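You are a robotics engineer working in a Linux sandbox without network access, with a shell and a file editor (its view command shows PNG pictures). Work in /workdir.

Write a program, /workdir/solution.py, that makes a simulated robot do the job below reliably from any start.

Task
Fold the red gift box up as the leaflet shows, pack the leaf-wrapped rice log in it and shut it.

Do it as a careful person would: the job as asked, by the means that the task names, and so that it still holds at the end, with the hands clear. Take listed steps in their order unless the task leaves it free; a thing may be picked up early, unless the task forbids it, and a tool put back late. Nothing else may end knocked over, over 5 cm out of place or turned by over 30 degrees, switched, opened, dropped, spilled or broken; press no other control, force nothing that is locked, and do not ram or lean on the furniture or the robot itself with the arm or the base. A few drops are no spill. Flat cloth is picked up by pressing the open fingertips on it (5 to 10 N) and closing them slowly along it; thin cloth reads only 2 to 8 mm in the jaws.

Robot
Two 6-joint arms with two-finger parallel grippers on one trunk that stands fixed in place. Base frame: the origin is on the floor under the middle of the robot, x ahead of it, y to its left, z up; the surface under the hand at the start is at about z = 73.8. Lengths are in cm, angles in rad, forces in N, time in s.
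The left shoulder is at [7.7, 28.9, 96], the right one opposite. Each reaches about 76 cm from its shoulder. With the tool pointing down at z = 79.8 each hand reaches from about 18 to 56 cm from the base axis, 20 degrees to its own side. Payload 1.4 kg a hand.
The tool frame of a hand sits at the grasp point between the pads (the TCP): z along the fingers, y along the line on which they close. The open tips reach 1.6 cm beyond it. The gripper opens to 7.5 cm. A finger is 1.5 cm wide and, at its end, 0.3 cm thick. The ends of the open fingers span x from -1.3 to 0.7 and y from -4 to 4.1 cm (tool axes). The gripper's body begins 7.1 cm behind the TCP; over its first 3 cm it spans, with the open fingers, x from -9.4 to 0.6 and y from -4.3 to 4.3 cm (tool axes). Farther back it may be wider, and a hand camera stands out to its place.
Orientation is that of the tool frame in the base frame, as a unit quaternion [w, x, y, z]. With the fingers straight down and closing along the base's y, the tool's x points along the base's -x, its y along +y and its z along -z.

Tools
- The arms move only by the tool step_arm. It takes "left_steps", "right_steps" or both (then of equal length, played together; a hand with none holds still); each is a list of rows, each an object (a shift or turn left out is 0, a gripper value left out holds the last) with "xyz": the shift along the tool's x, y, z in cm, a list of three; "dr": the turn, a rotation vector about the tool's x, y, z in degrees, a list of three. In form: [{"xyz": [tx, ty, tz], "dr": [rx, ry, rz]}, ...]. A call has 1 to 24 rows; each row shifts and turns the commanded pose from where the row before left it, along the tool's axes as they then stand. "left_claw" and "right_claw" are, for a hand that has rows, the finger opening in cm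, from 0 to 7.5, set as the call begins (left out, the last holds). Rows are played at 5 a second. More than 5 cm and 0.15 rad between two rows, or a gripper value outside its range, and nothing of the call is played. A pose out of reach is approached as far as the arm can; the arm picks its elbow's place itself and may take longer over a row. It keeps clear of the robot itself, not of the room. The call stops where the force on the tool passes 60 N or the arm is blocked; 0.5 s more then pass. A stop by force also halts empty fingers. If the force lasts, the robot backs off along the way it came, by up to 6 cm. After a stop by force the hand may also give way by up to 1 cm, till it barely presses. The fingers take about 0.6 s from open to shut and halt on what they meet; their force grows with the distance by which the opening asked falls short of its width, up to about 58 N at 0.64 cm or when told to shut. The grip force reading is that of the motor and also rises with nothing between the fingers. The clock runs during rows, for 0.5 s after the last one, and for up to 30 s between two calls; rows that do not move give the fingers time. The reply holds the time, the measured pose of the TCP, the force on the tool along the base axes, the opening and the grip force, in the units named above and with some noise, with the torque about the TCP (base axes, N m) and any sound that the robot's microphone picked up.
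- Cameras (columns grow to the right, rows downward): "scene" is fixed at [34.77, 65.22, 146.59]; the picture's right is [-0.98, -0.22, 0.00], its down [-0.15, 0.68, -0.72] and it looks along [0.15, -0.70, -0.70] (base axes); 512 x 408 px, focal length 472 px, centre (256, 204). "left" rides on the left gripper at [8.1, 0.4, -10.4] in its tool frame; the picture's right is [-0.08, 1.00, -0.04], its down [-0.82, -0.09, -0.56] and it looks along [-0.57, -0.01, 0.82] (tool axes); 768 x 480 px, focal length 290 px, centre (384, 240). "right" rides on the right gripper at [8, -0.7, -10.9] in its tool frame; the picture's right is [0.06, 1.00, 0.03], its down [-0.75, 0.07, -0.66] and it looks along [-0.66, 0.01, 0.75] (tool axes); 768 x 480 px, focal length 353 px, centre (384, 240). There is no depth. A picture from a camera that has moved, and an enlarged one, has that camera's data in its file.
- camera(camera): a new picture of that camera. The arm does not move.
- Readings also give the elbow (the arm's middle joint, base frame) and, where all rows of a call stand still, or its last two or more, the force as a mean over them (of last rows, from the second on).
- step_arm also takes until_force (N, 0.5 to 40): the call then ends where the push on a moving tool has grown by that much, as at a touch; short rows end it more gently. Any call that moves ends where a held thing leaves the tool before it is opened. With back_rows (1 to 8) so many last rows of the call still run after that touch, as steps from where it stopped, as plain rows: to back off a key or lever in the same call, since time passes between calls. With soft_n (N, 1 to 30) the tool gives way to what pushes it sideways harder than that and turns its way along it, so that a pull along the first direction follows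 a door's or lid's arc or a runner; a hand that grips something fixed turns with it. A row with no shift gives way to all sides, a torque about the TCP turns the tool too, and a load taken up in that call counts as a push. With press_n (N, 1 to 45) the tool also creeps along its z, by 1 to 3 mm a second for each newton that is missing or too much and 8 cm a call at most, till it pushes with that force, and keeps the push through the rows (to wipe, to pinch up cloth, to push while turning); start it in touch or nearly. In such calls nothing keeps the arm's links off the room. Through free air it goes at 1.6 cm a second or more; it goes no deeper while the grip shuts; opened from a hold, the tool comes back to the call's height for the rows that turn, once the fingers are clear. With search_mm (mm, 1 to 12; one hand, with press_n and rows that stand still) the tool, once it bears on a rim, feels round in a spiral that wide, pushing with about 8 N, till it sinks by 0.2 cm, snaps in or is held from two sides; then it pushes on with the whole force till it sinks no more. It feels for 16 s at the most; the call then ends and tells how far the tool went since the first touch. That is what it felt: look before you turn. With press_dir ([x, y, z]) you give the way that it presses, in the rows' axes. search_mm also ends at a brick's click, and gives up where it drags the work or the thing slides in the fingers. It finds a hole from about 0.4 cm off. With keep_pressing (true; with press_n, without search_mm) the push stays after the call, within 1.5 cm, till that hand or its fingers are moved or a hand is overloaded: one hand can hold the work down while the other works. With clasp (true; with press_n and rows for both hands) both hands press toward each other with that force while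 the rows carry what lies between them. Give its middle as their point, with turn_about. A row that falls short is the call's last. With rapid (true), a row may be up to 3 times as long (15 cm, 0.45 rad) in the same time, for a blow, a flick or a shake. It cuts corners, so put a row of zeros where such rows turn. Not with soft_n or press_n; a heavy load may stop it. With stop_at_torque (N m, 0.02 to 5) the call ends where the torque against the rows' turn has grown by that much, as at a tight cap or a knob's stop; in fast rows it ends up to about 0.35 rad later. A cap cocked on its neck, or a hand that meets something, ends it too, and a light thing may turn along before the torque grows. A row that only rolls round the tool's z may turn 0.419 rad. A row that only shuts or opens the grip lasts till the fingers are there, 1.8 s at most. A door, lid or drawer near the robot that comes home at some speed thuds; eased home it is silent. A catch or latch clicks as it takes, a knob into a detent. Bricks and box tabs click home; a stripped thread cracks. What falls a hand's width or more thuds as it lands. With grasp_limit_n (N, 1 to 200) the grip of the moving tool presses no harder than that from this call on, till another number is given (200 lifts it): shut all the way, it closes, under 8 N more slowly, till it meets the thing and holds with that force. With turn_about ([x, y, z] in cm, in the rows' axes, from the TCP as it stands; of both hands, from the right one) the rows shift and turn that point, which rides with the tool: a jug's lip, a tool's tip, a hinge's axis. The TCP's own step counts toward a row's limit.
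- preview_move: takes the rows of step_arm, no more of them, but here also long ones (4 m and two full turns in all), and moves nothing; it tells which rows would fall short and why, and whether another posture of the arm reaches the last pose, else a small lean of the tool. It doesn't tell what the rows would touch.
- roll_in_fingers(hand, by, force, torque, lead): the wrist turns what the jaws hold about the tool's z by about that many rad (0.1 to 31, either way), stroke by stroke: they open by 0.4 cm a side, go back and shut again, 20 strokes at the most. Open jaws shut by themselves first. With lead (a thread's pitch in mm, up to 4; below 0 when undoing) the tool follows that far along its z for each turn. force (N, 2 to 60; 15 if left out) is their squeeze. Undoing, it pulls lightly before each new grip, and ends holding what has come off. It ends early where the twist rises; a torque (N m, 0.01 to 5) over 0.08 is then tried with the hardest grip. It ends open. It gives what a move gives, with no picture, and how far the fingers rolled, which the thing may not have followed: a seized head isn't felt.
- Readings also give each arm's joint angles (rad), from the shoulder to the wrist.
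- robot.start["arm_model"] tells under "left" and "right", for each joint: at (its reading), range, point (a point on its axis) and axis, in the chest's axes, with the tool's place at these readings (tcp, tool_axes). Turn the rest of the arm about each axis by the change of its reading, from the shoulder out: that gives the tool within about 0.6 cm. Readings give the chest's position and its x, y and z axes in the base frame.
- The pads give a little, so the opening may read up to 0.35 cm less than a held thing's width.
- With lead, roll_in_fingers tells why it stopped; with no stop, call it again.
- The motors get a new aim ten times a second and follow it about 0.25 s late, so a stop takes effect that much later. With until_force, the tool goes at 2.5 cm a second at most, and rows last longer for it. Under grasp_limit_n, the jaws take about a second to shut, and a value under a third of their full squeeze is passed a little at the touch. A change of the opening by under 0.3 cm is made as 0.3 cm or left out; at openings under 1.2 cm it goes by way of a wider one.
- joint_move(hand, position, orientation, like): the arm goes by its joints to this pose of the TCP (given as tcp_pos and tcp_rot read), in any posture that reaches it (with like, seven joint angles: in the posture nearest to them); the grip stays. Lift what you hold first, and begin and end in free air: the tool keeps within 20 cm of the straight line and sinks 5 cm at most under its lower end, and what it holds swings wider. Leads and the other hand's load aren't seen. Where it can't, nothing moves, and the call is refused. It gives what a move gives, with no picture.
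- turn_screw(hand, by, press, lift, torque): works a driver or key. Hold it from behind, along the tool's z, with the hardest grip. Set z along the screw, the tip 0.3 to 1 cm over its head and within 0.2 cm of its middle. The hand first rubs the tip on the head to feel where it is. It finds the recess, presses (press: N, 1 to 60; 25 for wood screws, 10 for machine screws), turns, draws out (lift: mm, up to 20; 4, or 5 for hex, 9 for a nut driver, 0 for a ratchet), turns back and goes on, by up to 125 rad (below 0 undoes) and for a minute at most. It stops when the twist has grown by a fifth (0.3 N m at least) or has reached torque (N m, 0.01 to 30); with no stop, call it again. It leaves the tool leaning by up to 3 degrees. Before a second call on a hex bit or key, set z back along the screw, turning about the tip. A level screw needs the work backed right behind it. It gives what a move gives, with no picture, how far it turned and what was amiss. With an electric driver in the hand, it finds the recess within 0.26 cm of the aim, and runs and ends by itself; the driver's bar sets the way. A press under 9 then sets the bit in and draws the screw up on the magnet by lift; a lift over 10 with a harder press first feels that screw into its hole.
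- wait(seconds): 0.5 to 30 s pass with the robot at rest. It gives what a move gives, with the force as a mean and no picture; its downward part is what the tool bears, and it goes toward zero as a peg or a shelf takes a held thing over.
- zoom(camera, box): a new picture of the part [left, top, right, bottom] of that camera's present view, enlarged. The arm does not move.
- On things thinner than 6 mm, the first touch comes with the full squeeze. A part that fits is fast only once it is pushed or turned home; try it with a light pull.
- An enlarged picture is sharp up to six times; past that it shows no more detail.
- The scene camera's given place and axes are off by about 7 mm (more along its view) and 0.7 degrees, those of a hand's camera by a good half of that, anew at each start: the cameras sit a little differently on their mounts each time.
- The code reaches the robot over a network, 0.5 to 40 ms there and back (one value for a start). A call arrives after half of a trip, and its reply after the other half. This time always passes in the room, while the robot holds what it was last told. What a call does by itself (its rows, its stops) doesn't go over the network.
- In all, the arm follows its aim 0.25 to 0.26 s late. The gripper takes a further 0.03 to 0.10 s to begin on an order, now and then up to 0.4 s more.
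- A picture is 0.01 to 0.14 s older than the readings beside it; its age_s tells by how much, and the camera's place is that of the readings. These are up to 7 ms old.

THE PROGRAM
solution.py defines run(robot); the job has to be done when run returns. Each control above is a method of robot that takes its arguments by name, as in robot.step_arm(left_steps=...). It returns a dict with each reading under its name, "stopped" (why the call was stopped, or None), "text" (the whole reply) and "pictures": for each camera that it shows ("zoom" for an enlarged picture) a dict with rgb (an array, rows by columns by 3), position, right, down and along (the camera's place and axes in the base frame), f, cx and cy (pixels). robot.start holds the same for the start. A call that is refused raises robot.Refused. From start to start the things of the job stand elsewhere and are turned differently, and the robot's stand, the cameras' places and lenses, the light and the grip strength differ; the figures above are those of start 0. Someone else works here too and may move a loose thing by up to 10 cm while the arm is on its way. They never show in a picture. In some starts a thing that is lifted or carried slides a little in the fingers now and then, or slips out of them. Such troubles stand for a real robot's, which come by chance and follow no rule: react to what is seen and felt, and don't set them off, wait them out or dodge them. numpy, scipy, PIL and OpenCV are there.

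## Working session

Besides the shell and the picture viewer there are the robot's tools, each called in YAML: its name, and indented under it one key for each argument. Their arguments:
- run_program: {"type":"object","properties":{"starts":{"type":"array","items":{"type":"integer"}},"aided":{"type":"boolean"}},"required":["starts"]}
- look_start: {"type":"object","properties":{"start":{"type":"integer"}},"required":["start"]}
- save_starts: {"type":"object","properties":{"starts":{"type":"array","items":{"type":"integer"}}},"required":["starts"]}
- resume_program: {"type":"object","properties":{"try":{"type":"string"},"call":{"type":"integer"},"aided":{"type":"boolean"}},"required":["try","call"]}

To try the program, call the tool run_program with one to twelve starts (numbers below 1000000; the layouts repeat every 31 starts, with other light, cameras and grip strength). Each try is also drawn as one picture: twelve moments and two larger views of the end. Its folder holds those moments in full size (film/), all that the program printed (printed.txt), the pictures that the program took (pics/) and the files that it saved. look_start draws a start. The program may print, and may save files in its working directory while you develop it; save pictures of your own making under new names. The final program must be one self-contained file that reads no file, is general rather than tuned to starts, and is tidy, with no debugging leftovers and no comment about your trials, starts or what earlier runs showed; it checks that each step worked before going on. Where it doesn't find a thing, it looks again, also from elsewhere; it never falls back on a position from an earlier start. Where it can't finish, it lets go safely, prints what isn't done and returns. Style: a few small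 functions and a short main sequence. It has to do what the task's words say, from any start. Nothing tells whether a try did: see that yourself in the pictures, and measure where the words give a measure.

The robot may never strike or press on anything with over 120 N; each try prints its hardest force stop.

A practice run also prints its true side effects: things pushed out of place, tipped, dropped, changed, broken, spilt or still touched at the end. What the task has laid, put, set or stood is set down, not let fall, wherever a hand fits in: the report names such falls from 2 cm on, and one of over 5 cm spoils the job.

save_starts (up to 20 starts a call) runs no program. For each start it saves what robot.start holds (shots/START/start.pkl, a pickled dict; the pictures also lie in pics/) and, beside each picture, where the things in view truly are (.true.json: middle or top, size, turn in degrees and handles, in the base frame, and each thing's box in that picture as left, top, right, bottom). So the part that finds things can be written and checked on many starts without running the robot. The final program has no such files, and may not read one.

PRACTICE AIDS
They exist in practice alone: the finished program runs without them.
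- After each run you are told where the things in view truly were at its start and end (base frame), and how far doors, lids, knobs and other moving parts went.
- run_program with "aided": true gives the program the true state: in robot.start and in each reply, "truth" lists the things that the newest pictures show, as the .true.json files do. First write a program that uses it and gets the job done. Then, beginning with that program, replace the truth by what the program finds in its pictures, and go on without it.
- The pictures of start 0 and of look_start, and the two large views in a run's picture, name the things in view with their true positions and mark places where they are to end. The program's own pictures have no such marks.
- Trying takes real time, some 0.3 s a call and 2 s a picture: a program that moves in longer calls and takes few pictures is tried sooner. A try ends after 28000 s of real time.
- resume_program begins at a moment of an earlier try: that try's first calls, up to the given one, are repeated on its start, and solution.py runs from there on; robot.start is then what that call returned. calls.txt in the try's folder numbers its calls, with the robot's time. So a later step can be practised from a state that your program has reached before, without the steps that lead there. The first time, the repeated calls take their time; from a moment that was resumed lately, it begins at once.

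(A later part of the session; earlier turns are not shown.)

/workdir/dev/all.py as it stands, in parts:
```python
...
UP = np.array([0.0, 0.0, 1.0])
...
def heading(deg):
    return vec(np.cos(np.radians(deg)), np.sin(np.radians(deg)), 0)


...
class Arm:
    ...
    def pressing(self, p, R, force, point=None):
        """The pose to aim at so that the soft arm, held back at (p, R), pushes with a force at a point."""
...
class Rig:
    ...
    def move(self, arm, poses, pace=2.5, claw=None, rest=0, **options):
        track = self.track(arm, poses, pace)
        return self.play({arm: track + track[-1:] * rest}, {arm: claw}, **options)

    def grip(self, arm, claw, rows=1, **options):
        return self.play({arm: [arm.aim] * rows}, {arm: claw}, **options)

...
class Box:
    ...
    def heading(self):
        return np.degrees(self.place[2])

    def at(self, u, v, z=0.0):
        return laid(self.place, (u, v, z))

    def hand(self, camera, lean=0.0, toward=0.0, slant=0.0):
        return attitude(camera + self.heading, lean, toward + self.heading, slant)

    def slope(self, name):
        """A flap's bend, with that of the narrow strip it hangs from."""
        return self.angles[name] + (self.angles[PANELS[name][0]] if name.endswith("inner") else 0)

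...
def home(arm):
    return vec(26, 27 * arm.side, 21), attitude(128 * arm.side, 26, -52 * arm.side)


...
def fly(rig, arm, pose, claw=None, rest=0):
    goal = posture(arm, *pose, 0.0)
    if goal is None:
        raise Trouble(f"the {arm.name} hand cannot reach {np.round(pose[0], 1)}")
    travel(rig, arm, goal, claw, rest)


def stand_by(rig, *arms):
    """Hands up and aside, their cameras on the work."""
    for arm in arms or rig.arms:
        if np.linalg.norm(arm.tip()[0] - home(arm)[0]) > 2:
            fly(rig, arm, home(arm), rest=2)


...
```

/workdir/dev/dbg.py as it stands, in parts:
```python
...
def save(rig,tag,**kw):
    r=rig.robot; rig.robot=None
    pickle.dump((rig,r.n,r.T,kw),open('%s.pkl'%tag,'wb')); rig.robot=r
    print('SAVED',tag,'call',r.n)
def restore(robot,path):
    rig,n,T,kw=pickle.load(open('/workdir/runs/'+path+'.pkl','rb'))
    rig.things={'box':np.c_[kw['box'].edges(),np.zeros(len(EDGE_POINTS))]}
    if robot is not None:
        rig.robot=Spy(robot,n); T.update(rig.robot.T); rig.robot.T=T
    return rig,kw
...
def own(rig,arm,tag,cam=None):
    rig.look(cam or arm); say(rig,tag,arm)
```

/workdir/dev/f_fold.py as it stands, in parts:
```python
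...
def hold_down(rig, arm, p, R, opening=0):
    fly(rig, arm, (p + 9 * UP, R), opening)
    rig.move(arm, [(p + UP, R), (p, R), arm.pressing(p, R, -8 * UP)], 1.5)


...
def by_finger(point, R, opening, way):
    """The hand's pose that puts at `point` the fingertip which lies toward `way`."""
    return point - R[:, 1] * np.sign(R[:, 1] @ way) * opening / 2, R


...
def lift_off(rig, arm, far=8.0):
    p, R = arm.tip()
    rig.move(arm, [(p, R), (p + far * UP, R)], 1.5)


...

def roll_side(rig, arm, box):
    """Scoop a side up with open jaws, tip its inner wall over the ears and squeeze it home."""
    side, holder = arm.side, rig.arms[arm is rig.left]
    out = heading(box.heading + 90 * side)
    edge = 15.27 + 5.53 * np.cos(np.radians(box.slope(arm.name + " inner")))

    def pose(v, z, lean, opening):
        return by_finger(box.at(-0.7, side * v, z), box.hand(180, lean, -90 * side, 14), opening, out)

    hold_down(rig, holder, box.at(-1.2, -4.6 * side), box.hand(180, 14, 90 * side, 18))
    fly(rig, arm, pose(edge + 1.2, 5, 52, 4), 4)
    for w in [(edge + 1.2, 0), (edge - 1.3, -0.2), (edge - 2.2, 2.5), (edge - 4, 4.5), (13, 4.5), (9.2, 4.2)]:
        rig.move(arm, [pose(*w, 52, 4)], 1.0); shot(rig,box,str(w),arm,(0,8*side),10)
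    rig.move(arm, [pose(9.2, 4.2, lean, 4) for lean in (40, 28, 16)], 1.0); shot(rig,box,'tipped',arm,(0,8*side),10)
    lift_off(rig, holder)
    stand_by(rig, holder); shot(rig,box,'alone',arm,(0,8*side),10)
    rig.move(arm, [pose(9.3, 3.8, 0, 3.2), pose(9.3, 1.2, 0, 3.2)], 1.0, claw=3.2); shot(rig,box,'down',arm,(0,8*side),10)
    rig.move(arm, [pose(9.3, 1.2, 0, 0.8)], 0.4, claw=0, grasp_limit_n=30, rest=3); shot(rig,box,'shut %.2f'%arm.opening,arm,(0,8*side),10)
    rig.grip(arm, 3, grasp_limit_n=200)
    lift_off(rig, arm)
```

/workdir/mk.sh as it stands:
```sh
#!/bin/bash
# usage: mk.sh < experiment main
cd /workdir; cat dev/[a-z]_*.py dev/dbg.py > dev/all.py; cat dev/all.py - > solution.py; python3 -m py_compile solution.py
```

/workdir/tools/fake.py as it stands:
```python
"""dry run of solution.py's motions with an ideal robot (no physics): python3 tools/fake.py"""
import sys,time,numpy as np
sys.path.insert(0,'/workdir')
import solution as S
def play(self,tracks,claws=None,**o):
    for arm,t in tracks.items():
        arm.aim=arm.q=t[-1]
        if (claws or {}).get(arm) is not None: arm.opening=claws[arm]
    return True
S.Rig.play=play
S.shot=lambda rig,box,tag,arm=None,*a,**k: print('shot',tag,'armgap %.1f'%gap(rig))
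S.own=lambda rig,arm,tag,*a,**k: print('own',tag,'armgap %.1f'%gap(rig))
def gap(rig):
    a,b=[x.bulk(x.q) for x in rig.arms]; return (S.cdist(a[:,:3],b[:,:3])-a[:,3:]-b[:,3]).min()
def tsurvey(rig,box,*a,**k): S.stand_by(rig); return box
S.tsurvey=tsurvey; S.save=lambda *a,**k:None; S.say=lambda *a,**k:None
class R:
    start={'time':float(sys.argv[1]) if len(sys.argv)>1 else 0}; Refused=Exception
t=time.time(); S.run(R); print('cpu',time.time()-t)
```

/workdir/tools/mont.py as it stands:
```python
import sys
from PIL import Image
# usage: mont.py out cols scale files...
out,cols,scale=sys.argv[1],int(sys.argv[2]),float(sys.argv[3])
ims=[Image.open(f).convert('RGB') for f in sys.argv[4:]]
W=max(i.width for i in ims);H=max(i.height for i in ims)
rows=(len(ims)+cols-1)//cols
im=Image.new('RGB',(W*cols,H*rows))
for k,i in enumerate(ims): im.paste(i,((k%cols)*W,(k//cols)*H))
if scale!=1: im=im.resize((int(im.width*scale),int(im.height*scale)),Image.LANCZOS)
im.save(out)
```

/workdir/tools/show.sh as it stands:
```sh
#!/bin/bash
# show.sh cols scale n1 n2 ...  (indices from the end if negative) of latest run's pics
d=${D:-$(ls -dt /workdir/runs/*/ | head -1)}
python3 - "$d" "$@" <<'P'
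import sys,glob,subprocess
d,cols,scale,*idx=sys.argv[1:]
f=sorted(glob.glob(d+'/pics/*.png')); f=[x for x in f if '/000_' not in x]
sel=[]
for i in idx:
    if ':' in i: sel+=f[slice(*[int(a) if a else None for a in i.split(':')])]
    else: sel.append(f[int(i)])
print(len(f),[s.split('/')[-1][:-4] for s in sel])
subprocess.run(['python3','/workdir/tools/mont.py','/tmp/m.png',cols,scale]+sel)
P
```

resume_program:
  try: "038_start0"
  call: 291
  aided: true

```text
start 0: the program ran to its end; ended at 541 s after 52 calls; force stops 0; side effects: none; picture: runs/040_start0/film.png
truly, at the start (base frame, cm): red gift box middle [42.1, 5.6, 73.9], turned -86.0 degrees; leaf-wrapped rice log middle [56.2, -11.8, 76.0], turned -72.0 degrees; red gift box inside top [42.5, 5.6, 74.0], turned -86.0 degrees; red gift box left front ear middle [33.7, 16.1, 73.9], turned to -0.0 degrees (shut 90.0, open 0.0); red gift box front wall middle [34.2, 5.1, 73.9], turned to -0.0 degrees (shut 90.0, open 0.0); red gift box right inner wall middle [43.2, -12.4, 73.9], turned to -0.0 degrees (shut 90.0, open 0.0); red gift box right wall top middle [43.1, -9.4, 73.9], turned to -0.0 degrees (shut 90.0, open 0.0); red gift box left outer wall middle [41.4, 17.5, 73.9], turned to -0.0 degrees (shut 90.0, open 0.0); red gift box right front ear middle [35.1, -5.9, 73.9], turned to -0.0 degrees (shut 90.0, open 0.0); red gift box left wall top middle [41.2, 20.6, 73.9], turned to -0.0 degrees (shut 90.0, open 0.0); red gift box right outer wall middle [42.9, -6.3, 73.9], turned to -0.0 degrees (shut 90.0, open 0.0); red gift box left inner wall middle [41.0, 23.6, 73.9], turned to -0.0 degrees (shut 90.0, open 0.0); red gift box left back ear middle [49.2, 17.1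, 73.9], turned to -0.0 degrees (shut 90.0, open 0.0); red gift box back wall middle [50.1, 6.1, 73.9], turned to -0.0 degrees (shut 90.0, open 0.0); red gift box right back ear middle [50.6, -5.0, 73.9], turned to -0.0 degrees (shut 90.0, open 0.0); filter chamber middle [44.2, -40.7, 76.5], turned -90.0 degrees
truly, at the end (base frame, cm): red gift box middle [41.9, 3.3, 73.9], turned -90.0 degrees; leaf-wrapped rice log middle [61.8, -18.7, 76.0], turned -51.0 degrees; red gift box inside top [42.3, 3.3, 74.0], turned -90.0 degrees; red gift box left front ear middle [38.4, 12.7, 76.9], turned to 76.8 degrees (shut 90.0, open 0.0); red gift box left inner wall middle [41.8, 21.3, 74.3], turned to 10.2 degrees (shut 90.0, open 0.0); red gift box left wall top middle [41.8, 18.4, 73.9], turned to -0.6 degrees (shut 90.0, open 0.0); red gift box right inner wall middle [41.9, -14.7, 73.9], turned to 0.2 degrees (shut 90.0, open 0.0); red gift box left outer wall middle [41.8, 15.3, 73.9], turned to 0.0 degrees (shut 90.0, open 0.0); red gift box right front ear middle [38.5, -5.9, 76.9], turned to 79.7 degrees (shut 90.0, open 0.0); filter chamber middle [44.2, -40.7, 76.5], turned -90.0 degrees; red gift box right wall top middle [41.9, -11.7, 73.9], turned to 0.3 degrees (shut 90.0, open 0.0); red gift box left back ear middle [46.5, 13.1, 77.2], turned to 65.8 degrees (shut 90.0, open 0.0); glass with sweet milk middle [31.6, -50.5, 78.0], turned -86.0 degrees; red gift box right outer wall middle [41.9, -8.6, 73.9], turned to 0.2 degrees (shut 90.0, open 0.0); red gift box front wall middle [36.3, 3.3, 76.6], turned to 80.3 degrees (shut 90.0, open 0.0); red gift box left lid wing middle [54.1, 13.7, 81.5], turned to 0.1 degrees (shut 90.0, open 0.0)
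truly, parts that move: red gift box left front ear turns from 90 (shut) to 0 (open) degrees: -0 at the start, -1.2 to 137.1 on the way, 76.8 at the end; red gift box front wall turns from 90 (shut) to 0 (open) degrees: -0 at the start, -0 to 87.8 on the way, 80.3 at the end; red gift box right inner wall turns from 90 (shut) to 0 (open) degrees: -0 at the start, -0 to 0.2 on the way, 0.2 at the end; red gift box right wall top turns from 90 (shut) to 0 (open) degrees: -0 at the start, -0 to 0.3 on the way, 0.3 at the end; red gift box left outer wall turns from 90 (shut) to 0 (open) degrees: -0 at the start, -0 to 0.1 on the way, 0 at the end; red gift box right front ear turns from 90 (shut) to 0 (open) degrees: -0 at the start, -1.2 to 142 on the way, 79.7 at the end; red gift box left wall top turns from 90 (shut) to 0 (open) degrees: -0 at the start, -0.6 to -0 on the way, -0.6 at the end; red gift box right outer wall turns from 90 (shut) to 0 (open) degrees: -0 at the start, -0 to 0.2 on the way, 0.2 at the end
#296 ear 10 tip [36.98 14.56  1.31] aim [37.21 14.56  1.3 ] F [-3. -1. -2.] box [41.9, 3.3, 73.9] 0 t0 F=87 B=78 lid=-26? tuck=13? eFL=14 iL=10
#298 ear 75 tip [39.93 12.58  1.05] aim [39.92 12.12  1.3 ] F [-3.  0.  1.] box [41.9, 3.3, 73.9] 0 t0 F=88 B=78 lid=-26? tuck=13? eFL=68 iL=10
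#300 ear 140 tip [39.41  9.13  1.24] aim [38.86  8.63  1.3 ] F [ 2.  2. -3.] box [41.9, 3.3, 73.9] 0 t0 F=81 B=78 lid=-26? tuck=13? eFL=137 eBL=-2 iL=10
#305 ear 10 tip [47.01 14.74  0.88] aim [46.54 14.65  1.3 ] F [ 5. -0. -2.] box [41.9, 3.3, 73.9] 0 t0 F=81 B=78 lid=-26? tuck=13? eFL=77 eBL=18 iL=10
#307 ear 75 tip [44.03 12.53  0.83] aim [43.88 12.16  1.3 ] F [ 6.  2. -5.] box [41.9, 3.3, 73.9] 0 t0 F=81 B=77 lid=-26? tuck=13? eFL=77 eBL=72 iL=10
#309 ear 140 tip [44.73  8.96  0.6 ] aim [45.01  8.69  1.29] F [-4.  2.  0.] box [41.9, 3.3, 73.9] 0 t0 F=81 B=62 lid=-26? tuck=13? eFL=77 eBL=118 iL=10
#317 [41.95  2.32] 0.6 box [41.9, 3.3, 73.9] 0 t0 F=81 B=59? lid=-27? tuck=13? eFL=77 eBL=66 iL=10
#322 ear 10 tip [37.29 -9.7   1.34] aim [37.37 -9.92  1.3 ] F [-4.  2. -1.] box [41.9, 3.3, 73.9] 0 t0 F=85 B=59 lid=-27? tuck=13? eFL=77 eFR=16 eBL=66 iL=10
#324 ear 75 tip [40.18 -7.45  1.17] aim [40.03 -7.43  1.3 ] F [-3. -1. -4.] box [41.9, 3.3, 73.9] 0 t0 F=87 B=59 lid=-27? tuck=13? eFL=77 eFR=72 eBL=66 iL=10
#326 ear 140 tip [39.34 -4.06  1.35] aim [38.9  -3.96  1.3 ] F [-5. -1.  3.] box [41.9, 3.3, 73.9] 0 t0 F=80 B=59 lid=-27? tuck=13? eFL=77 eFR=142 eBL=66 iL=10
#331 ear 10 tip [47.68 -9.86  1.02] aim [47.33 -9.82  1.3 ] F [ 7. -1. -4.] box [41.9, 3.3, 73.9] 0 t0 F=80 B=74 lid=-27? tuck=13? eFL=77 eFR=80 eBL=66 eBR=13 iL=10
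#333 ear 75 tip [44.94 -7.52  0.78] aim [44.62 -7.38  1.3 ] F [ 2. -1. -1.] box [41.9, 3.3, 73.9] 0 t0 F=80 B=76 lid=-27? tuck=13? eFL=77 eFR=80 eBL=66 eBR=69 iL=10
#335 ear 140 tip [45.36 -4.1   0.52] aim [45.69 -3.89  1.29] F [-5. -2.  2.] box [41.9, 3.3, 73.9] 0 t0 F=80 B=64 lid=-27? tuck=13? eFL=77 eFR=80 eBL=66 eBR=130 iL=10
#343 [42.05  2.43] 0.7 box [41.9, 3.3, 73.9] 0 t0 F=80 B=60? lid=-27? tuck=13? eFL=77 eFR=80 eBL=66 eBR=72? iL=10
SAVED e call 343
```

```bash
cd /workdir
python3 - <<'E'
s=open('dev/f_fold.py').read()
a=s.index('def roll_side')
s=s[:a]+'''def roll_side(rig, arm, box):
    """Scoop a side up, tip its inner wall over the ears with the jaws open and squeeze it home."""
    side, holder = arm.side, rig.arms[arm is rig.left]
    out = heading(box.heading + 90 * side)
    edge = 15.27 + 5.53 * np.cos(np.radians(box.slope(arm.name + " inner")))

    def pose(v, z, lean, opening):
        return by_finger(box.at(-0.7, side * v, z), box.hand(180, lean, -90 * side, 14), opening, out)

    hold_down(rig, holder, box.at(-1.2, -4.6 * side), box.hand(180, 14, 90 * side, 18))
    fly(rig, arm, pose(edge + 1.2, 5, 55, 0), 0)
    for w in [[(edge + 1.2, 0.1), (edge - 1.8, 0)], [(edge - 2.2, 2.5), (edge - 4, 4.5)], [(13, 4.5)], [(9.2, 4.2)]]:
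        rig.move(arm, [pose(*x, 55, 0) for x in w], 1.0); own(rig,arm,'%.1f'%w[-1][0],holder)
    for opening in (1.3, 2.6, 4):
        rig.move(arm, [pose(9.3, 4.2, 55, opening)], 1.0, claw=opening)
    own(rig,arm,'open',holder)
    rig.move(arm, [pose(9.3, 4.2, lean, 4) for lean in (40, 28, 16)], 1.0); own(rig,arm,'tipped',holder)
    lift_off(rig, holder)
    stand_by(rig, holder); own(rig,arm,'alone',holder)
    rig.move(arm, [pose(9.3, 3.8, 0, 3.2), pose(9.3, 1.2, 0, 3.2)], 1.0, claw=3.2); own(rig,arm,'down')
    rig.move(arm, [pose(9.3, 1.2, 0, 0.8)], 0.4, claw=0, grasp_limit_n=30, rest=3); own(rig,arm,'shut %.2f'%arm.opening)
    rig.grip(arm, 3, grasp_limit_n=200)
    lift_off(rig, arm)
'''
open('dev/f_fold.py','w').write(s)
E
cat > /tmp/main.py <<'E'
@guarded
def run(robot):
    rig,kw=restore(robot,'040_start0/e'); box=kw['box']; L,Rt=rig.arms
    roll_side(rig,L,box)
    box=tsurvey(rig,box,['left outer','left top','left inner'],'s')
    save(rig,'s',box=box,centre=kw['centre'])
E
./mk.sh < /tmp/main.py && python3 tools/fake.py 2>&1 | tail -20
```

```text
own 18.9 armgap 22.9
own 16.7 armgap 19.8
own 13.0 armgap 16.1
own 9.2 armgap 12.3
own open armgap 9.7
own tipped armgap 7.4
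own alone armgap 34.8
own down armgap 30.6
own shut 0.00 armgap 31.7
cpu 0.07509255409240723
```

resume_program:
  try: "040_start0"
  call: 343
  aided: true

```text
start 0: the program ran to its end; ended at 576 s after 30 calls; force stops 0; side effects: none; picture: runs/041_start0/film.png
truly, at the start (base frame, cm): red gift box middle [42.1, 5.6, 73.9], turned -86.0 degrees; leaf-wrapped rice log middle [56.2, -11.8, 76.0], turned -72.0 degrees; red gift box inside top [42.5, 5.6, 74.0], turned -86.0 degrees; red gift box left front ear middle [33.7, 16.1, 73.9], turned to -0.0 degrees (shut 90.0, open 0.0); red gift box front wall middle [34.2, 5.1, 73.9], turned to -0.0 degrees (shut 90.0, open 0.0); red gift box right inner wall middle [43.2, -12.4, 73.9], turned to -0.0 degrees (shut 90.0, open 0.0); red gift box right wall top middle [43.1, -9.4, 73.9], turned to -0.0 degrees (shut 90.0, open 0.0); red gift box left outer wall middle [41.4, 17.5, 73.9], turned to -0.0 degrees (shut 90.0, open 0.0); red gift box right front ear middle [35.1, -5.9, 73.9], turned to -0.0 degrees (shut 90.0, open 0.0); red gift box left wall top middle [41.2, 20.6, 73.9], turned to -0.0 degrees (shut 90.0, open 0.0); red gift box right outer wall middle [42.9, -6.3, 73.9], turned to -0.0 degrees (shut 90.0, open 0.0); red gift box left inner wall middle [41.0, 23.6, 73.9], turned to -0.0 degrees (shut 90.0, open 0.0); red gift box left back ear middle [49.2, 17.1, 73.9], turned to -0.0 degrees (shut 90.0, open 0.0); red gift box back wall middle [50.1, 6.1, 73.9], turned to -0.0 degrees (shut 90.0, open 0.0); red gift box right back ear middle [50.6, -5.0, 73.9], turned to -0.0 degrees (shut 90.0, open 0.0); filter chamber middle [44.2, -40.7, 76.5], turned -90.0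 degrees
truly, at the end (base frame, cm): red gift box middle [43.2, 4.9, 73.9], turned -96.0 degrees; leaf-wrapped rice log middle [61.8, -18.7, 76.0], turned -51.0 degrees; red gift box inside top [43.6, 4.8, 74.0], turned -96.0 degrees; red gift box left inner wall middle [44.0, 12.8, 82.1], turned to -5.4 degrees (shut 90.0, open 0.0); red gift box left front ear middle [40.2, 14.0, 77.2], turned to 93.8 degrees (shut 90.0, open 0.0); red gift box left wall top middle [44.2, 14.6, 79.7], turned to 50.7 degrees (shut 90.0, open 0.0); red gift box left outer wall middle [44.2, 14.3, 76.7], turned to 81.4 degrees (shut 90.0, open 0.0); red gift box right inner wall middle [41.2, -13.1, 73.9], turned to 0.2 degrees (shut 90.0, open 0.0); filter chamber middle [44.2, -40.7, 76.5], turned -90.0 degrees; glass with sweet milk middle [31.6, -50.5, 78.0], turned -86.0 degrees; red gift box front wall middle [37.1, 5.5, 76.5], turned to 69.3 degrees (shut 90.0, open 0.0); red gift box right wall top middle [41.5, -10.1, 73.9], turned to 0.3 degrees (shut 90.0, open 0.0); red gift box right front ear middle [38.2, -3.9, 77.1], turned to 79.4 degrees (shut 90.0, open 0.0); red gift box left back ear middle [48.7, 13.1, 77.3], turned to 92.6 degrees (shut 90.0, open 0.0); red gift box right outer wall middle [41.9, -7.0, 73.9], turned to 0.1 degrees (shut 90.0, open 0.0); red gift box right back ear middle [46.8, -5.1, 77.3], turned to 72.2 degrees (shut 90.0, open 0.0)
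truly, parts that move: red gift box left front ear turns from 90 (shut) to 0 (open) degrees: -0 at the start, -1.2 to 162.6 on the way, 93.8 at the end; red gift box front wall turns from 90 (shut) to 0 (open) degrees: -0 at the start, -0 to 87.8 on the way, 69.3 at the end; red gift box right inner wall turns from 90 (shut) to 0 (open) degrees: -0 at the start, -0 to 0.2 on the way, 0.2 at the end; red gift box right wall top turns from 90 (shut) to 0 (open) degrees: -0 at the start, -0 to 0.3 on the way, 0.3 at the end; red gift box left outer wall turns from 90 (shut) to 0 (open) degrees: -0 at the start, -0 to 141.7 on the way, 81.4 at the end; red gift box right front ear turns from 90 (shut) to 0 (open) degrees: -0 at the start, -1.2 to 142 on the way, 79.4 at the end; red gift box left wall top turns from 90 (shut) to 0 (open) degrees: -0 at the start, -0.6 to 101.3 on the way, 50.7 at the end; red gift box right outer wall turns from 90 (shut) to 0 (open) degrees: -0 at the start, -0 to 0.2 on the way, 0.1 at the end
#348 18.9 tip [41.67 22.21 -0.04] aim [41.11 21.34 -0.  ] F [1. 4. 1.] box [41.9, 3.3, 73.9] 0 t0 F=80 B=60 lid=-27 tuck=13? eFL=77 eFR=80 eBL=66 eBR=72 iL=12
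#350 16.7 tip [41.32 19.64  4.08] aim [41.14 19.14  4.5 ] F [ 3.  3. -1.] box [41.9, 3.3, 73.9] 0 t0 F=80 B=60 lid=-27 tuck=13? eFL=77 eFR=80 eBL=66 eBR=72 oL=16 tL=10 iL=25
#352 13.0 tip [41.66 16.05  4.1 ] aim [41.18 15.42  4.5 ] F [1. 4. 0.] box [41.9, 3.3, 73.9] 0 t0 F=80 B=60 lid=-27? tuck=13? eFL=77 eFR=80 eBL=66 eBR=72 oL=44 tL=2 iL=13
#354 9.2 tip [41.78 11.51  5.45] aim [41.23 11.62  4.2 ] F [0. 1. 4.] box [41.9, 3.2, 73.9] 0 t0 F=78 B=60 lid=-27? tuck=13? eFL=90 eFR=80 eBL=90 eBR=72 oL=90 iL=13
#358 open tip [41.7  11.36  4.97] aim [41.24 10.57  5.84] F [ 6.  1. -5.] box [41.9, 3.2, 73.9] 0 t0 F=76 B=61 lid=-27? tuck=13? eFL=127 eFR=80 eBL=110 eBR=72 oL=100 tL=4 iL=13
#360 tipped tip [41.63  9.8   5.21] aim [41.25  9.8   4.75] F [ 1. -0.  2.] box [41.9, 3.2, 73.9] 0 t0 F=69 B=62 lid=-27? tuck=13? eFL=155 eFR=80 eBL=143 eBR=72 oL=121 tL=10 iL=19
#363 alone tip [41.62  9.75  5.22] aim [41.25  9.8   4.75] F [-2.  1.  3.] box [41.9, 3.2, 73.9] 0 t0 F=64 B=59 lid=-27 tuck=13 eFL=148 eFR=80 eBL=142 eBR=72 oL=122 tL=6 iL=17
#365 down tip [43.04  8.26  3.77] aim [41.25 10.12  1.2 ] F [-0. -1. 10.] box [42.8, 2.9, 73.9] -5 t0 F=60 B=58 lid=-28 tuck=13? eFL=162 eFR=80 eBL=159 eBR=72 oL=134 tL=77 iL=10
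#367 shut 1.22 tip [43.7  9.1  3.5] aim [41.23 11.32  1.2 ] F [-4.  2. 10.] box [43.4, 4.8, 73.9] -7 t0 F=49 B=47 lid=-28 tuck=13? eFL=157 eFR=79 eBL=155 eBR=72 oL=138 tL=101 iL=-24
#373 [43.26  4.2 ] -5.9 box [43.2, 4.9, 73.9] -6 t0 F=69 B=46? lid=-28? tuck=13? eFL=94 eFR=79 eBL=93 eBR=72 oL=81 tL=51 iL=-5
SAVED s call 373
```

```bash
cd /workdir && python3 - <<'E'
s=open('dev/f_fold.py').read()
a=s.index('    for w in [[(edge + 1.2, 0.1)')
s=s[:a]+'''    for w in [[(edge + 1.2, 0.1), (edge - 1.8, 0), (edge - 2.2, 2.5), (edge - 4, 4.5), (13, 4.5), (9.6, 4.4)]]:
        rig.move(arm, [pose(*x, 57, 0) for x in w], 1.0); own(rig,arm,'%.1f'%w[-1][0],holder)
    for opening in (2, 4, 5.7):
        rig.move(arm, [pose(9.4, 5, 57, opening)], 1.0, claw=opening)
    own(rig,arm,'open',holder)
    for lean, opening in ((45, 5.7), (30, 5.3), (14, 4.9)):
        rig.move(arm, [pose(9.4, 4.6, lean, opening)], 1.0, claw=opening); own(rig,arm,'tipped',holder)
    lift_off(rig, holder)
    stand_by(rig, holder); own(rig,arm,'alone',holder)
    for z, opening in ((4.2, 4.5), (2.6, 3.6), (1.5, 2.2)):
        rig.move(arm, [pose(9.3, z, 0, opening)], 1.0, claw=opening); own(rig,arm,'down',holder)
    rig.move(arm, [pose(9.3, 1.2, 0, 0.8)], 0.4, claw=0, grasp_limit_n=30, rest=3); own(rig,arm,'shut %.2f'%arm.opening,holder)
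    rig.grip(arm, 3, grasp_limit_n=200)
    lift_off(rig, arm)
'''
open('dev/f_fold.py','w').write(s)
E
./mk.sh < /tmp/main.py && python3 tools/fake.py 2>&1 | tail -3
```

```text
own down armgap 31.0
own shut 0.00 armgap 31.7
cpu 0.07243871688842773
```

resume_program:
  try: "040_start0"
  call: 343
  aided: true

```text
start 0: the program ran to its end; ended at 576 s after 32 calls; force stops 0; side effects: gift box right inner is still touched; gift box left side is still touched; gift box left inner is still touched; picture: runs/042_start0/film.png
truly, at the start (base frame, cm): red gift box middle [42.1, 5.6, 73.9], turned -86.0 degrees; leaf-wrapped rice log middle [56.2, -11.8, 76.0], turned -72.0 degrees; red gift box inside top [42.5, 5.6, 74.0], turned -86.0 degrees; red gift box left front ear middle [33.7, 16.1, 73.9], turned to -0.0 degrees (shut 90.0, open 0.0); red gift box front wall middle [34.2, 5.1, 73.9], turned to -0.0 degrees (shut 90.0, open 0.0); red gift box right inner wall middle [43.2, -12.4, 73.9], turned to -0.0 degrees (shut 90.0, open 0.0); red gift box right wall top middle [43.1, -9.4, 73.9], turned to -0.0 degrees (shut 90.0, open 0.0); red gift box left outer wall middle [41.4, 17.5, 73.9], turned to -0.0 degrees (shut 90.0, open 0.0); red gift box right front ear middle [35.1, -5.9, 73.9], turned to -0.0 degrees (shut 90.0, open 0.0); red gift box left wall top middle [41.2, 20.6, 73.9], turned to -0.0 degrees (shut 90.0, open 0.0); red gift box right outer wall middle [42.9, -6.3, 73.9], turned to -0.0 degrees (shut 90.0, open 0.0); red gift box left inner wall middle [41.0, 23.6, 73.9], turned to -0.0 degrees (shut 90.0, open 0.0); red gift box left back ear middle [49.2, 17.1, 73.9], turned to -0.0 degrees (shut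 90.0, open 0.0); red gift box back wall middle [50.1, 6.1, 73.9], turned to -0.0 degrees (shut 90.0, open 0.0); red gift box right back ear middle [50.6, -5.0, 73.9], turned to -0.0 degrees (shut 90.0, open 0.0); filter chamber middle [44.2, -40.7, 76.5], turned -90.0 degrees
truly, at the end (base frame, cm): red gift box middle [26.5, 21.1, 91.0], turned -107.0 degrees; leaf-wrapped rice log middle [61.8, -18.7, 76.0], turned -51.0 degrees; red gift box inside top [26.9, 20.9, 91.1], turned -107.0 degrees; red gift box left front ear middle [26.1, 29.8, 96.0], turned to 89.4 degrees (shut 90.0, open 0.0); red gift box left inner wall middle [29.1, 27.7, 95.7], turned to 117.8 degrees (shut 90.0, open 0.0); red gift box left outer wall middle [29.4, 29.1, 95.3], turned to 89.7 degrees (shut 90.0, open 0.0); red gift box left wall top middle [29.6, 28.3, 98.3], turned to 40.0 degrees (shut 90.0, open 0.0); red gift box left back ear middle [33.6, 27.5, 95.2], turned to 89.5 degrees (shut 90.0, open 0.0); red gift box front wall middle [21.4, 22.1, 94.5], turned to 78.1 degrees (shut 90.0, open 0.0); red gift box back wall middle [32.9, 18.8, 92.6], turned to 61.5 degrees (shut 90.0, open 0.0); red gift box left lid wing middle [41.7, 26.0, 98.7], turned to 0.1 degrees (shut 90.0, open 0.0); red gift box lid middle [38.6, 16.3, 96.9], turned to -28.8 degrees (shut 90.0, open 0.0); red gift box right front ear middle [20.7, 12.7, 93.0], turned to 79.4 degrees (shut 90.0, open 0.0); red gift box right back ear middle [28.3, 10.2, 92.1], turned to 72.0 degrees (shut 90.0, open 0.0); red gift box right outer wall middle [23.0, 10.0, 88.6], turned to -10.6 degrees (shut 90.0, open 0.0); red gift box tuck flap middle [44.7, 13.8, 100.5], turned to 12.9 degrees (shut 90.0, open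 0.0)
truly, parts that move: red gift box left front ear turns from 90 (shut) to 0 (open) degrees: -0 at the start, -0 to 112.5 on the way, 89.4 at the end; red gift box front wall turns from 90 (shut) to 0 (open) degrees: -0 at the start, -0 to 80.3 on the way, 78.1 at the end; red gift box right inner wall turns from 90 (shut) to 0 (open) degrees: -0 at the start, -0 to 0.2 on the way, 0.2 at the end; red gift box right wall top turns from 90 (shut) to 0 (open) degrees: -0 at the start, -0 to 0.3 on the way, 0.3 at the end; red gift box left outer wall turns from 90 (shut) to 0 (open) degrees: -0 at the start, -0 to 94.6 on the way, 89.7 at the end; red gift box right front ear turns from 90 (shut) to 0 (open) degrees: -0 at the start, -0 to 79.7 on the way, 79.4 at the end; red gift box left wall top turns from 90 (shut) to 0 (open) degrees: -0 at the start, -0.6 to 58.1 on the way, 40 at the end; red gift box right outer wall turns from 90 (shut) to 0 (open) degrees: -0 at the start, -10.6 to 1.3 on the way, -10.6 at the end
#348 9.6 tip [41.81 11.74  5.86] aim [41.23 12.02  4.4 ] F [-0.  1.  6.] box [41.9, 3.3, 73.9] 0 t0 F=78 B=60 lid=-27? tuck=13? eFL=89 eFR=80 eBL=89 eBR=72 oL=89 tL=3 iL=13
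#352 open tip [41.43 10.63  6.7 ] aim [41.25 10.26  7.39] F [ 1.  0. -2.] box [41.9, 3.3, 73.9] 0 t0 F=79 B=60 lid=-27? tuck=13? eFL=106 eFR=80 eBL=96 eBR=72 oL=93 tL=11 iL=22
#354 tipped tip [41.38 10.16  6.37] aim [41.25  9.8   6.61] F [-4.  1.  0.] box [41.9, 3.3, 73.9] 0 t0 F=79 B=60 lid=-27? tuck=13? eFL=112 eFR=80 eBL=99 eBR=72 oL=95 tL=17 iL=32
#356 tipped tip [41.36  9.73  5.71] aim [41.25  9.52  5.92] F [-2.  2. -0.] box [41.9, 3.3, 73.9] 0 t0 F=79 B=60 lid=-27? tuck=13? eFL=110 eFR=80 eBL=99 eBR=72 oL=94 tL=39 iL=35
#358 tipped tip [41.36  9.75  5.27] aim [41.25  9.44  5.19] F [-4.  2.  1.] box [41.9, 3.3, 73.9] 0 t0 F=79 B=61 lid=-27? tuck=13? eFL=104 eFR=80 eBL=99 eBR=72 oL=93 tL=57 iL=38
#361 alone tip [41.37  9.73  5.28] aim [41.25  9.44  5.19] F [-2.  1.  1.] box [41.9, 3.2, 73.9] 0 t0 F=79 B=61 lid=-27 tuck=13 eFL=101 eFR=80 eBL=98 eBR=72 oL=92 tL=58 iL=38
#363 down tip [41.53  9.82  4.67] aim [41.25  9.47  4.2 ] F [-4.  4.  3.] box [42.0, 3.0, 73.9] 0 t0 F=79 B=61 lid=-27 tuck=13 eFL=96 eFR=80 eBL=95 eBR=72 oL=92 tL=54 iL=65
#365 down tip [41.74  9.76  3.06] aim [41.25  9.92  2.6 ] F [-3. -0.  3.] box [42.0, 3.0, 73.9] 0 t0 F=79 B=61 lid=-27 tuck=13 eFL=89 eFR=80 eBL=89 eBR=72 oL=88 tL=55 iL=85
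#367 down tip [41.83  9.88  2.44] aim [41.24 10.62  1.5 ] F [ 1. -2.  6.] box [42.0, 2.6, 73.9] 0 t0 F=79 B=61 lid=-27 tuck=13 eFL=90 eFR=80 eBL=90 eBR=72 oL=90 tL=48 iL=109
#369 shut 0.55 tip [41.89 10.55  2.29] aim [41.23 11.32  1.2 ] F [-5.  2.  7.] box [42.0, 2.4, 74.2] -1 t2 F=79 B=61 lid=-27 tuck=13 eFL=90 eFR=80 eBL=90 eBR=72 oL=90 tL=53 iL=126
#375 [26.55 20.01] -16.5 box [26.5, 21.1, 91.0] -17 t12 F=78 B=62 lid=-29 tuck=13 eFL=89 eFR=79 eBL=90 eBR=72 oL=90 tL=40 iL=118 oR=-11
SAVED s call 375
```

```bash
cd /workdir
python3 - <<'E'
s=open('dev/f_fold.py').read()
a=s.index('def roll_side')
s=s[:a]+'''def hold_ear(rig, arm, box, wall):
    """Pinch an ear and press it down on the base, which stands its wall upright."""
    end, R = -1 if wall == "front" else 1, box.hand(180, 0, 0, 5 if wall == "front" else 28)

    def point(angle):
        u, z, _ = 2 * heading(angle) + 3.4 * heading(angle + 90)
        return box.at(end * (5.09 + u), 8.95 * arm.side, z)

    fly(rig, arm, (point(box.angles[wall]) + 6 * UP, R), 5)
    rig.move(arm, [(point(box.angles[wall]), R)], 1.5, rest=1)
    rig.grip(arm, 0, grasp_limit_n=10); own(rig,arm,'pinch')
    rig.move(arm, [(point(91), R), arm.pressing(point(91), R, -4 * UP)], 0.7); own(rig,arm,'pressed')


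def roll_side(rig, arm, box):
    """Scoop a side up, tip its inner wall over the ears with the jaws open and squeeze it home."""
    side, holder = arm.side, rig.arms[arm is rig.left]
    out = heading(box.heading + 90 * side)
    edge = 15.27 + 5.53 * np.cos(np.radians(box.slope(arm.name + " inner")))

    def pose(v, z, lean, opening):
        return by_finger(box.at(-0.7, side * v, z), box.hand(180, lean, -90 * side, 14), opening, out)

    fly(rig, arm, pose(edge + 1.2, 5, 57, 0), 0)
    scoop = [(edge + 1.2, 0.1), (edge - 1.8, 0), (edge - 2.2, 2.5), (edge - 4, 4.5), (13, 4.5), (9.6, 4.4)]
    rig.move(arm, [pose(v, z, 57, 0) for v, z in scoop], 1.0); own(rig,arm,'up',holder)
    for z, lean, opening in ((5, 57, 2), (5, 57, 4), (5, 57, 5.7), (4.6, 45, 5.7), (4.6, 30, 5.3), (4.6, 14, 4.9),
                             (4.2, 0, 4.5), (2.6, 0, 3.6), (1.5, 0, 2.2)):
        rig.move(arm, [pose(9.35, z, lean, opening)], 1.0, claw=opening)
        if lean<20: own(rig,arm,'down',holder)
    rig.move(arm, [pose(9.3, 1.2, 0, 0.8)], 0.4, claw=0, grasp_limit_n=30, rest=3); own(rig,arm,'shut %.2f'%arm.opening,holder)
    rig.grip(arm, 7.5, grasp_limit_n=200); own(rig,arm,'open %.2f'%arm.opening,holder)
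    lift_off(rig, arm)
'''
open('dev/f_fold.py','w').write(s)
E
cat > /tmp/main.py <<'E'
@guarded
def run(robot):
    rig,kw=restore(robot,'040_start0/e'); box=kw['box']; L,Rt=rig.arms
    for wall in ('front','back'):
        hold_ear(rig,Rt,box,wall); rig.grip(Rt,None,10); rig.grip(Rt,4,grasp_limit_n=200); own(rig,Rt,'rel'); lift_off(rig,Rt); own(rig,Rt,'rel',L)
    box=tsurvey(rig,box,['front','back'],'w')
    save(rig,'w',box=box,centre=kw['centre'])
    hold_ear(rig,Rt,box,'back')
    roll_side(rig,L,box)
    stand_by(rig,L); rig.grip(Rt,4,grasp_limit_n=200); lift_off(rig,Rt)
    box=tsurvey(rig,box,['left outer','left top','left inner'],'s')
    save(rig,'s',box=box,centre=kw['centre'])
E
./mk.sh < /tmp/main.py && python3 tools/fake.py 2>&1 | tail -22
```

```text
own pinch armgap 27.5
own pressed armgap 27.9
own rel armgap 27.9
own rel armgap 27.4
own pinch armgap 26.7
own pressed armgap 26.9
own rel armgap 26.9
own rel armgap 25.2
own pinch armgap 26.7
own pressed armgap 26.9
own up armgap 14.3
own down armgap 6.5
own down armgap 2.9
own down armgap 3.0
own down armgap 3.6
own shut 0.00 armgap 4.3
own open 7.50 armgap 4.3
cpu 0.1129918098449707
```

```bash
cd /workdir && sed -i 's/(4.2, 0, 4.5), (2.6, 0, 3.6), (1.5, 0, 2.2)/(4.2, 5, 4.5), (2.6, 4, 3.6), (1.5, 2, 2.2)/' dev/f_fold.py && ./mk.sh < /tmp/main.py && python3 tools/fake.py 2>&1 | tail -6
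```

```text
own down armgap 4.6
own down armgap 4.4
own down armgap 4.3
own shut 0.00 armgap 4.3
own open 7.50 armgap 4.3
cpu 0.11572504043579102
```

resume_program:
  try: "040_start0"
  call: 343
  aided: true

```text
start 0: the program ran to its end; ended at 615 s after 60 calls; force stops 0; side effects: none; picture: runs/043_start0/film.png
truly, at the start (base frame, cm): red gift box middle [42.1, 5.6, 73.9], turned -86.0 degrees; leaf-wrapped rice log middle [56.2, -11.8, 76.0], turned -72.0 degrees; red gift box inside top [42.5, 5.6, 74.0], turned -86.0 degrees; red gift box left front ear middle [33.7, 16.1, 73.9], turned to -0.0 degrees (shut 90.0, open 0.0); red gift box front wall middle [34.2, 5.1, 73.9], turned to -0.0 degrees (shut 90.0, open 0.0); red gift box right inner wall middle [43.2, -12.4, 73.9], turned to -0.0 degrees (shut 90.0, open 0.0); red gift box right wall top middle [43.1, -9.4, 73.9], turned to -0.0 degrees (shut 90.0, open 0.0); red gift box left outer wall middle [41.4, 17.5, 73.9], turned to -0.0 degrees (shut 90.0, open 0.0); red gift box right front ear middle [35.1, -5.9, 73.9], turned to -0.0 degrees (shut 90.0, open 0.0); red gift box left wall top middle [41.2, 20.6, 73.9], turned to -0.0 degrees (shut 90.0, open 0.0); red gift box right outer wall middle [42.9, -6.3, 73.9], turned to -0.0 degrees (shut 90.0, open 0.0); red gift box left inner wall middle [41.0, 23.6, 73.9], turned to -0.0 degrees (shut 90.0, open 0.0); red gift box left back ear middle [49.2, 17.1, 73.9], turned to -0.0 degrees (shut 90.0, open 0.0); red gift box back wall middle [50.1, 6.1, 73.9], turned to -0.0 degrees (shut 90.0, open 0.0); red gift box right back ear middle [50.6, -5.0, 73.9], turned to -0.0 degrees (shut 90.0, open 0.0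); filter chamber middle [44.2, -40.7, 76.5], turned -90.0 degrees
truly, at the end (base frame, cm): red gift box middle [42.9, 3.3, 73.9], turned -90.0 degrees; leaf-wrapped rice log middle [61.8, -18.7, 76.0], turned -51.0 degrees; red gift box inside top [43.3, 3.3, 74.0], turned -90.0 degrees; red gift box left inner wall middle [42.9, 11.9, 81.5], turned to -20.3 degrees (shut 90.0, open 0.0); red gift box left wall top middle [42.8, 14.0, 79.4], turned to 82.5 degrees (shut 90.0, open 0.0); red gift box left front ear middle [38.9, 12.0, 77.1], turned to 94.1 degrees (shut 90.0, open 0.0); glass with sweet milk middle [31.6, -50.5, 78.0], turned -86.0 degrees; red gift box left outer wall middle [42.8, 13.3, 76.6], turned to 70.9 degrees (shut 90.0, open 0.0); filter chamber middle [44.2, -40.7, 76.5], turned -90.0 degrees; red gift box right inner wall middle [43.0, -14.7, 73.9], turned to 0.2 degrees (shut 90.0, open 0.0); red gift box right front ear middle [38.9, -6.0, 77.1], turned to 78.6 degrees (shut 90.0, open 0.0); red gift box right wall top middle [43.0, -11.7, 73.9], turned to 0.3 degrees (shut 90.0, open 0.0); red gift box left back ear middle [46.8, 11.9, 77.1], turned to 96.1 degrees (shut 90.0, open 0.0); red gift box front wall middle [36.8, 3.3, 76.5], turned to 69.4 degrees (shut 90.0, open 0.0); red gift box right outer wall middle [42.9, -8.6, 73.9], turned to -0.0 degrees (shut 90.0, open 0.0); red gift box left lid wing middle [53.6, 13.7, 82.7], turned to 0.1 degrees (shut 90.0, open 0.0)
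truly, parts that move: red gift box left front ear turns from 90 (shut) to 0 (open) degrees: -0 at the start, -0 to 163.5 on the way, 94.1 at the end; red gift box front wall turns from 90 (shut) to 0 (open) degrees: -0 at the start, -0 to 81 on the way, 69.4 at the end; red gift box right inner wall turns from 90 (shut) to 0 (open) degrees: -0 at the start, -0 to 0.2 on the way, 0.2 at the end; red gift box right wall top turns from 90 (shut) to 0 (open) degrees: -0 at the start, -0 to 0.3 on the way, 0.3 at the end; red gift box left outer wall turns from 90 (shut) to 0 (open) degrees: -0 at the start, -0 to 124.9 on the way, 70.9 at the end; red gift box right front ear turns from 90 (shut) to 0 (open) degrees: -0 at the start, -0 to 89.4 on the way, 78.6 at the end; red gift box left wall top turns from 90 (shut) to 0 (open) degrees: -0 at the start, -0.6 to 162.6 on the way, 82.5 at the end; red gift box right outer wall turns from 90 (shut) to 0 (open) degrees: -0 at the start, -0 to 6.5 on the way, -0 at the end
  3.1 ] aim [42.24 -7.49  0.52] F [-1. -2.  7.] box [42.6, 3.4, 73.9] -1 t0 F=81 B=66 lid=-27 tuck=13 eFL=76 eFR=79 eBL=65 eBR=90 iL=10?
#363 rel tip [43.33 -7.07  1.43] aim [42.24 -7.49  0.52] F [0. 0. 3.] box [42.6, 3.4, 73.9] -1 t0 F=81 B=66 lid=-27 tuck=13 eFL=76 eFR=79 eBL=65 eBR=72 iL=10?
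#365 rel tip [43.34 -7.23  9.03] aim [43.32 -7.07  9.43] F [ 4.  3. -2.] box [42.6, 3.4, 73.9] -1 t0 F=81 B=66 lid=-27 tuck=13 eFL=76 eFR=79 eBL=65 eBR=72 iL=10?
#369 [42.73  2.39] -0.3 box [42.6, 3.4, 73.9] -1 t0 F=81 B=66? lid=-27? tuck=13? eFL=76 eFR=79 eBL=65 eBR=72? iL=10
SAVED w call 369
#373 pinch tip [45.75 -6.52  3.31] aim [45.47 -6.59  3.21] F [-0.  0.  2.] box [43.1, 3.4, 73.9] -2 t0 F=81 B=67 lid=-27 tuck=13 eFL=76 eFR=79 eBL=65 eBR=90 iL=10?
#375 pressed tip [45.49 -6.16  2.99] aim [42.75 -7.54  0.5 ] F [3. 2. 9.] box [43.3, 3.5, 73.9] -2 t0 F=81 B=70 lid=-27 tuck=13 eFL=76 eFR=79 eBL=65 eBR=90 iL=10?
#378 up tip [42.26 12.32  3.99] aim [42.08 11.99  4.4 ] F [ 1.  2. -0.] box [42.4, 2.9, 74.1] 4 t2 F=78 B=70 lid=-27? tuck=13? eFL=84 eFR=79 eBL=82 eBR=96 oL=70 iL=12 oR=2
#385 down tip [42.84  9.58  5.81] aim [42.06  9.37  5.19] F [-6.  5.  3.] box [41.8, 2.3, 74.0] 8 t1 F=78? B=70 lid=-27? tuck=13? eFL=147 eFR=79 eBL=147 eBR=99 oL=116 tL=10 iL=20
#387 down tip [43.05  9.1   5.57] aim [42.06  9.51  4.39] F [-4.  3.  5.] box [41.9, 2.3, 73.9] 7 t0 F=78? B=70 lid=-27? tuck=13? eFL=150 eFR=79 eBL=156 eBR=98 oL=120 tL=15 iL=25
#389 down tip [43.43  8.51  4.71] aim [42.06  9.95  2.72] F [-7.  5.  8.] box [42.1, 2.5, 73.9] 6 t0 F=78? B=70 lid=-27? tuck=13? eFL=155 eFR=79 eBL=163 eBR=97 oL=124 tL=50 iL=23
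#391 down tip [43.77  8.27  4.11] aim [42.07 10.65  1.54] F [-4.  0.  9.] box [42.3, 2.7, 73.9] 4 t0 F=66 B=70 lid=-27? tuck=13? eFL=162 eFR=79 eBL=166 eBR=95 oL=125 tL=91 iL=12
#393 shut 0.76 tip [43.97  8.46  4.12] aim [42.07 11.3   1.2 ] F [-1. -2. 12.] box [42.4, 2.9, 73.9] 3 t0 F=63 B=70 lid=-27? tuck=13? eFL=164 eFR=79 eBL=170 eBR=94 oL=124 tL=163 iL=-60 oR=2
#395 open 7.48 tip [43.56 10.1   2.83] aim [42.07 11.3   1.2 ] F [-2.  1.  5.] box [42.4, 2.9, 73.9] 3 t0 F=63 B=70 lid=-27? tuck=13? eFL=162 eFR=79 eBL=166 eBR=94 oL=124 tL=119 iL=-16
   !! call 398 None ["right hand out of reach, approached as far as the arm can: row 1 (row 1: the arm can't take that pose from this posture; short by 0.0 cm and 0.105 rad)"]
#403 [42.93  2.48] 0.6 box [42.9, 3.3, 73.9] 0 t0 F=69 B=71? lid=-28? tuck=13? eFL=94 eFR=79 eBL=96 eBR=72? oL=71 tL=82 iL=-20
SAVED s call 403
```

```bash
cd /workdir && head -7 runs/043_start0/printed.txt; tools/show.sh 2 0.6 0 1 4 5
```

```text
#347 pinch tip [40.08 -6.64  2.46] aim [40.07 -6.56  2.54] F [ 1.  1. -0.] box [41.7, 3.1, 73.9] 1 t0 F=80 B=60 lid=-27 tuck=13 eFL=77 eFR=89 eBL=66 eBR=72 iL=10?
#349 pressed tip [40.31 -6.61  2.31] aim [39.87 -7.1   0.96] F [ 0. -0.  5.] box [41.8, 3.2, 73.9] 1 t0 F=81 B=60 lid=-27 tuck=13 eFL=77 eFR=89 eBL=66 eBR=72 iL=10?
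#352 rel tip [40.06 -6.79  1.44] aim [39.87 -7.1   0.96] F [ 0. -0.  1.] box [41.8, 3.2, 73.9] 1 t0 F=81 B=60 lid=-27 tuck=13 eFL=77 eFR=80 eBL=66 eBR=72 iL=10?
#354 rel tip [40.17 -6.63  8.91] aim [40.05 -6.79  9.44] F [ 0. -1. -2.] box [41.8, 3.2, 73.9] 1 t0 F=81 B=60 lid=-27 tuck=13 eFL=77 eFR=80 eBL=66 eBR=72 iL=10?
#358 pinch tip [45.63 -6.41  3.47] aim [45.32 -6.49  3.44] F [ 1. -0.  0.] box [42.5, 3.3, 73.9] 0 t0 F=81 B=63 lid=-27 tuck=13 eFL=76 eFR=79 eBL=65 eBR=90 iL=10?
#360 pressed tip [45.26 -6.18  3.1 ] aim [42.24 -7.49  0.52] F [-1. -2.  7.] box [42.6, 3.4, 73.9] -1 t0 F=81 B=66 lid=-27 tuck=13 eFL=76 eFR=79 eBL=65 eBR=90 iL=10?
#363 rel tip [43.33 -7.07  1.43] aim [42.24 -7.49  0.52] F [0. 0. 3.] box [42.6, 3.4, 73.9] -1 t0 F=81 B=66 lid=-27 tuck=13 eFL=76 eFR=79 eBL=65 eBR=72 iL=10?
24 ['399_zoom', '403_right', '410_left', '414_right']
```

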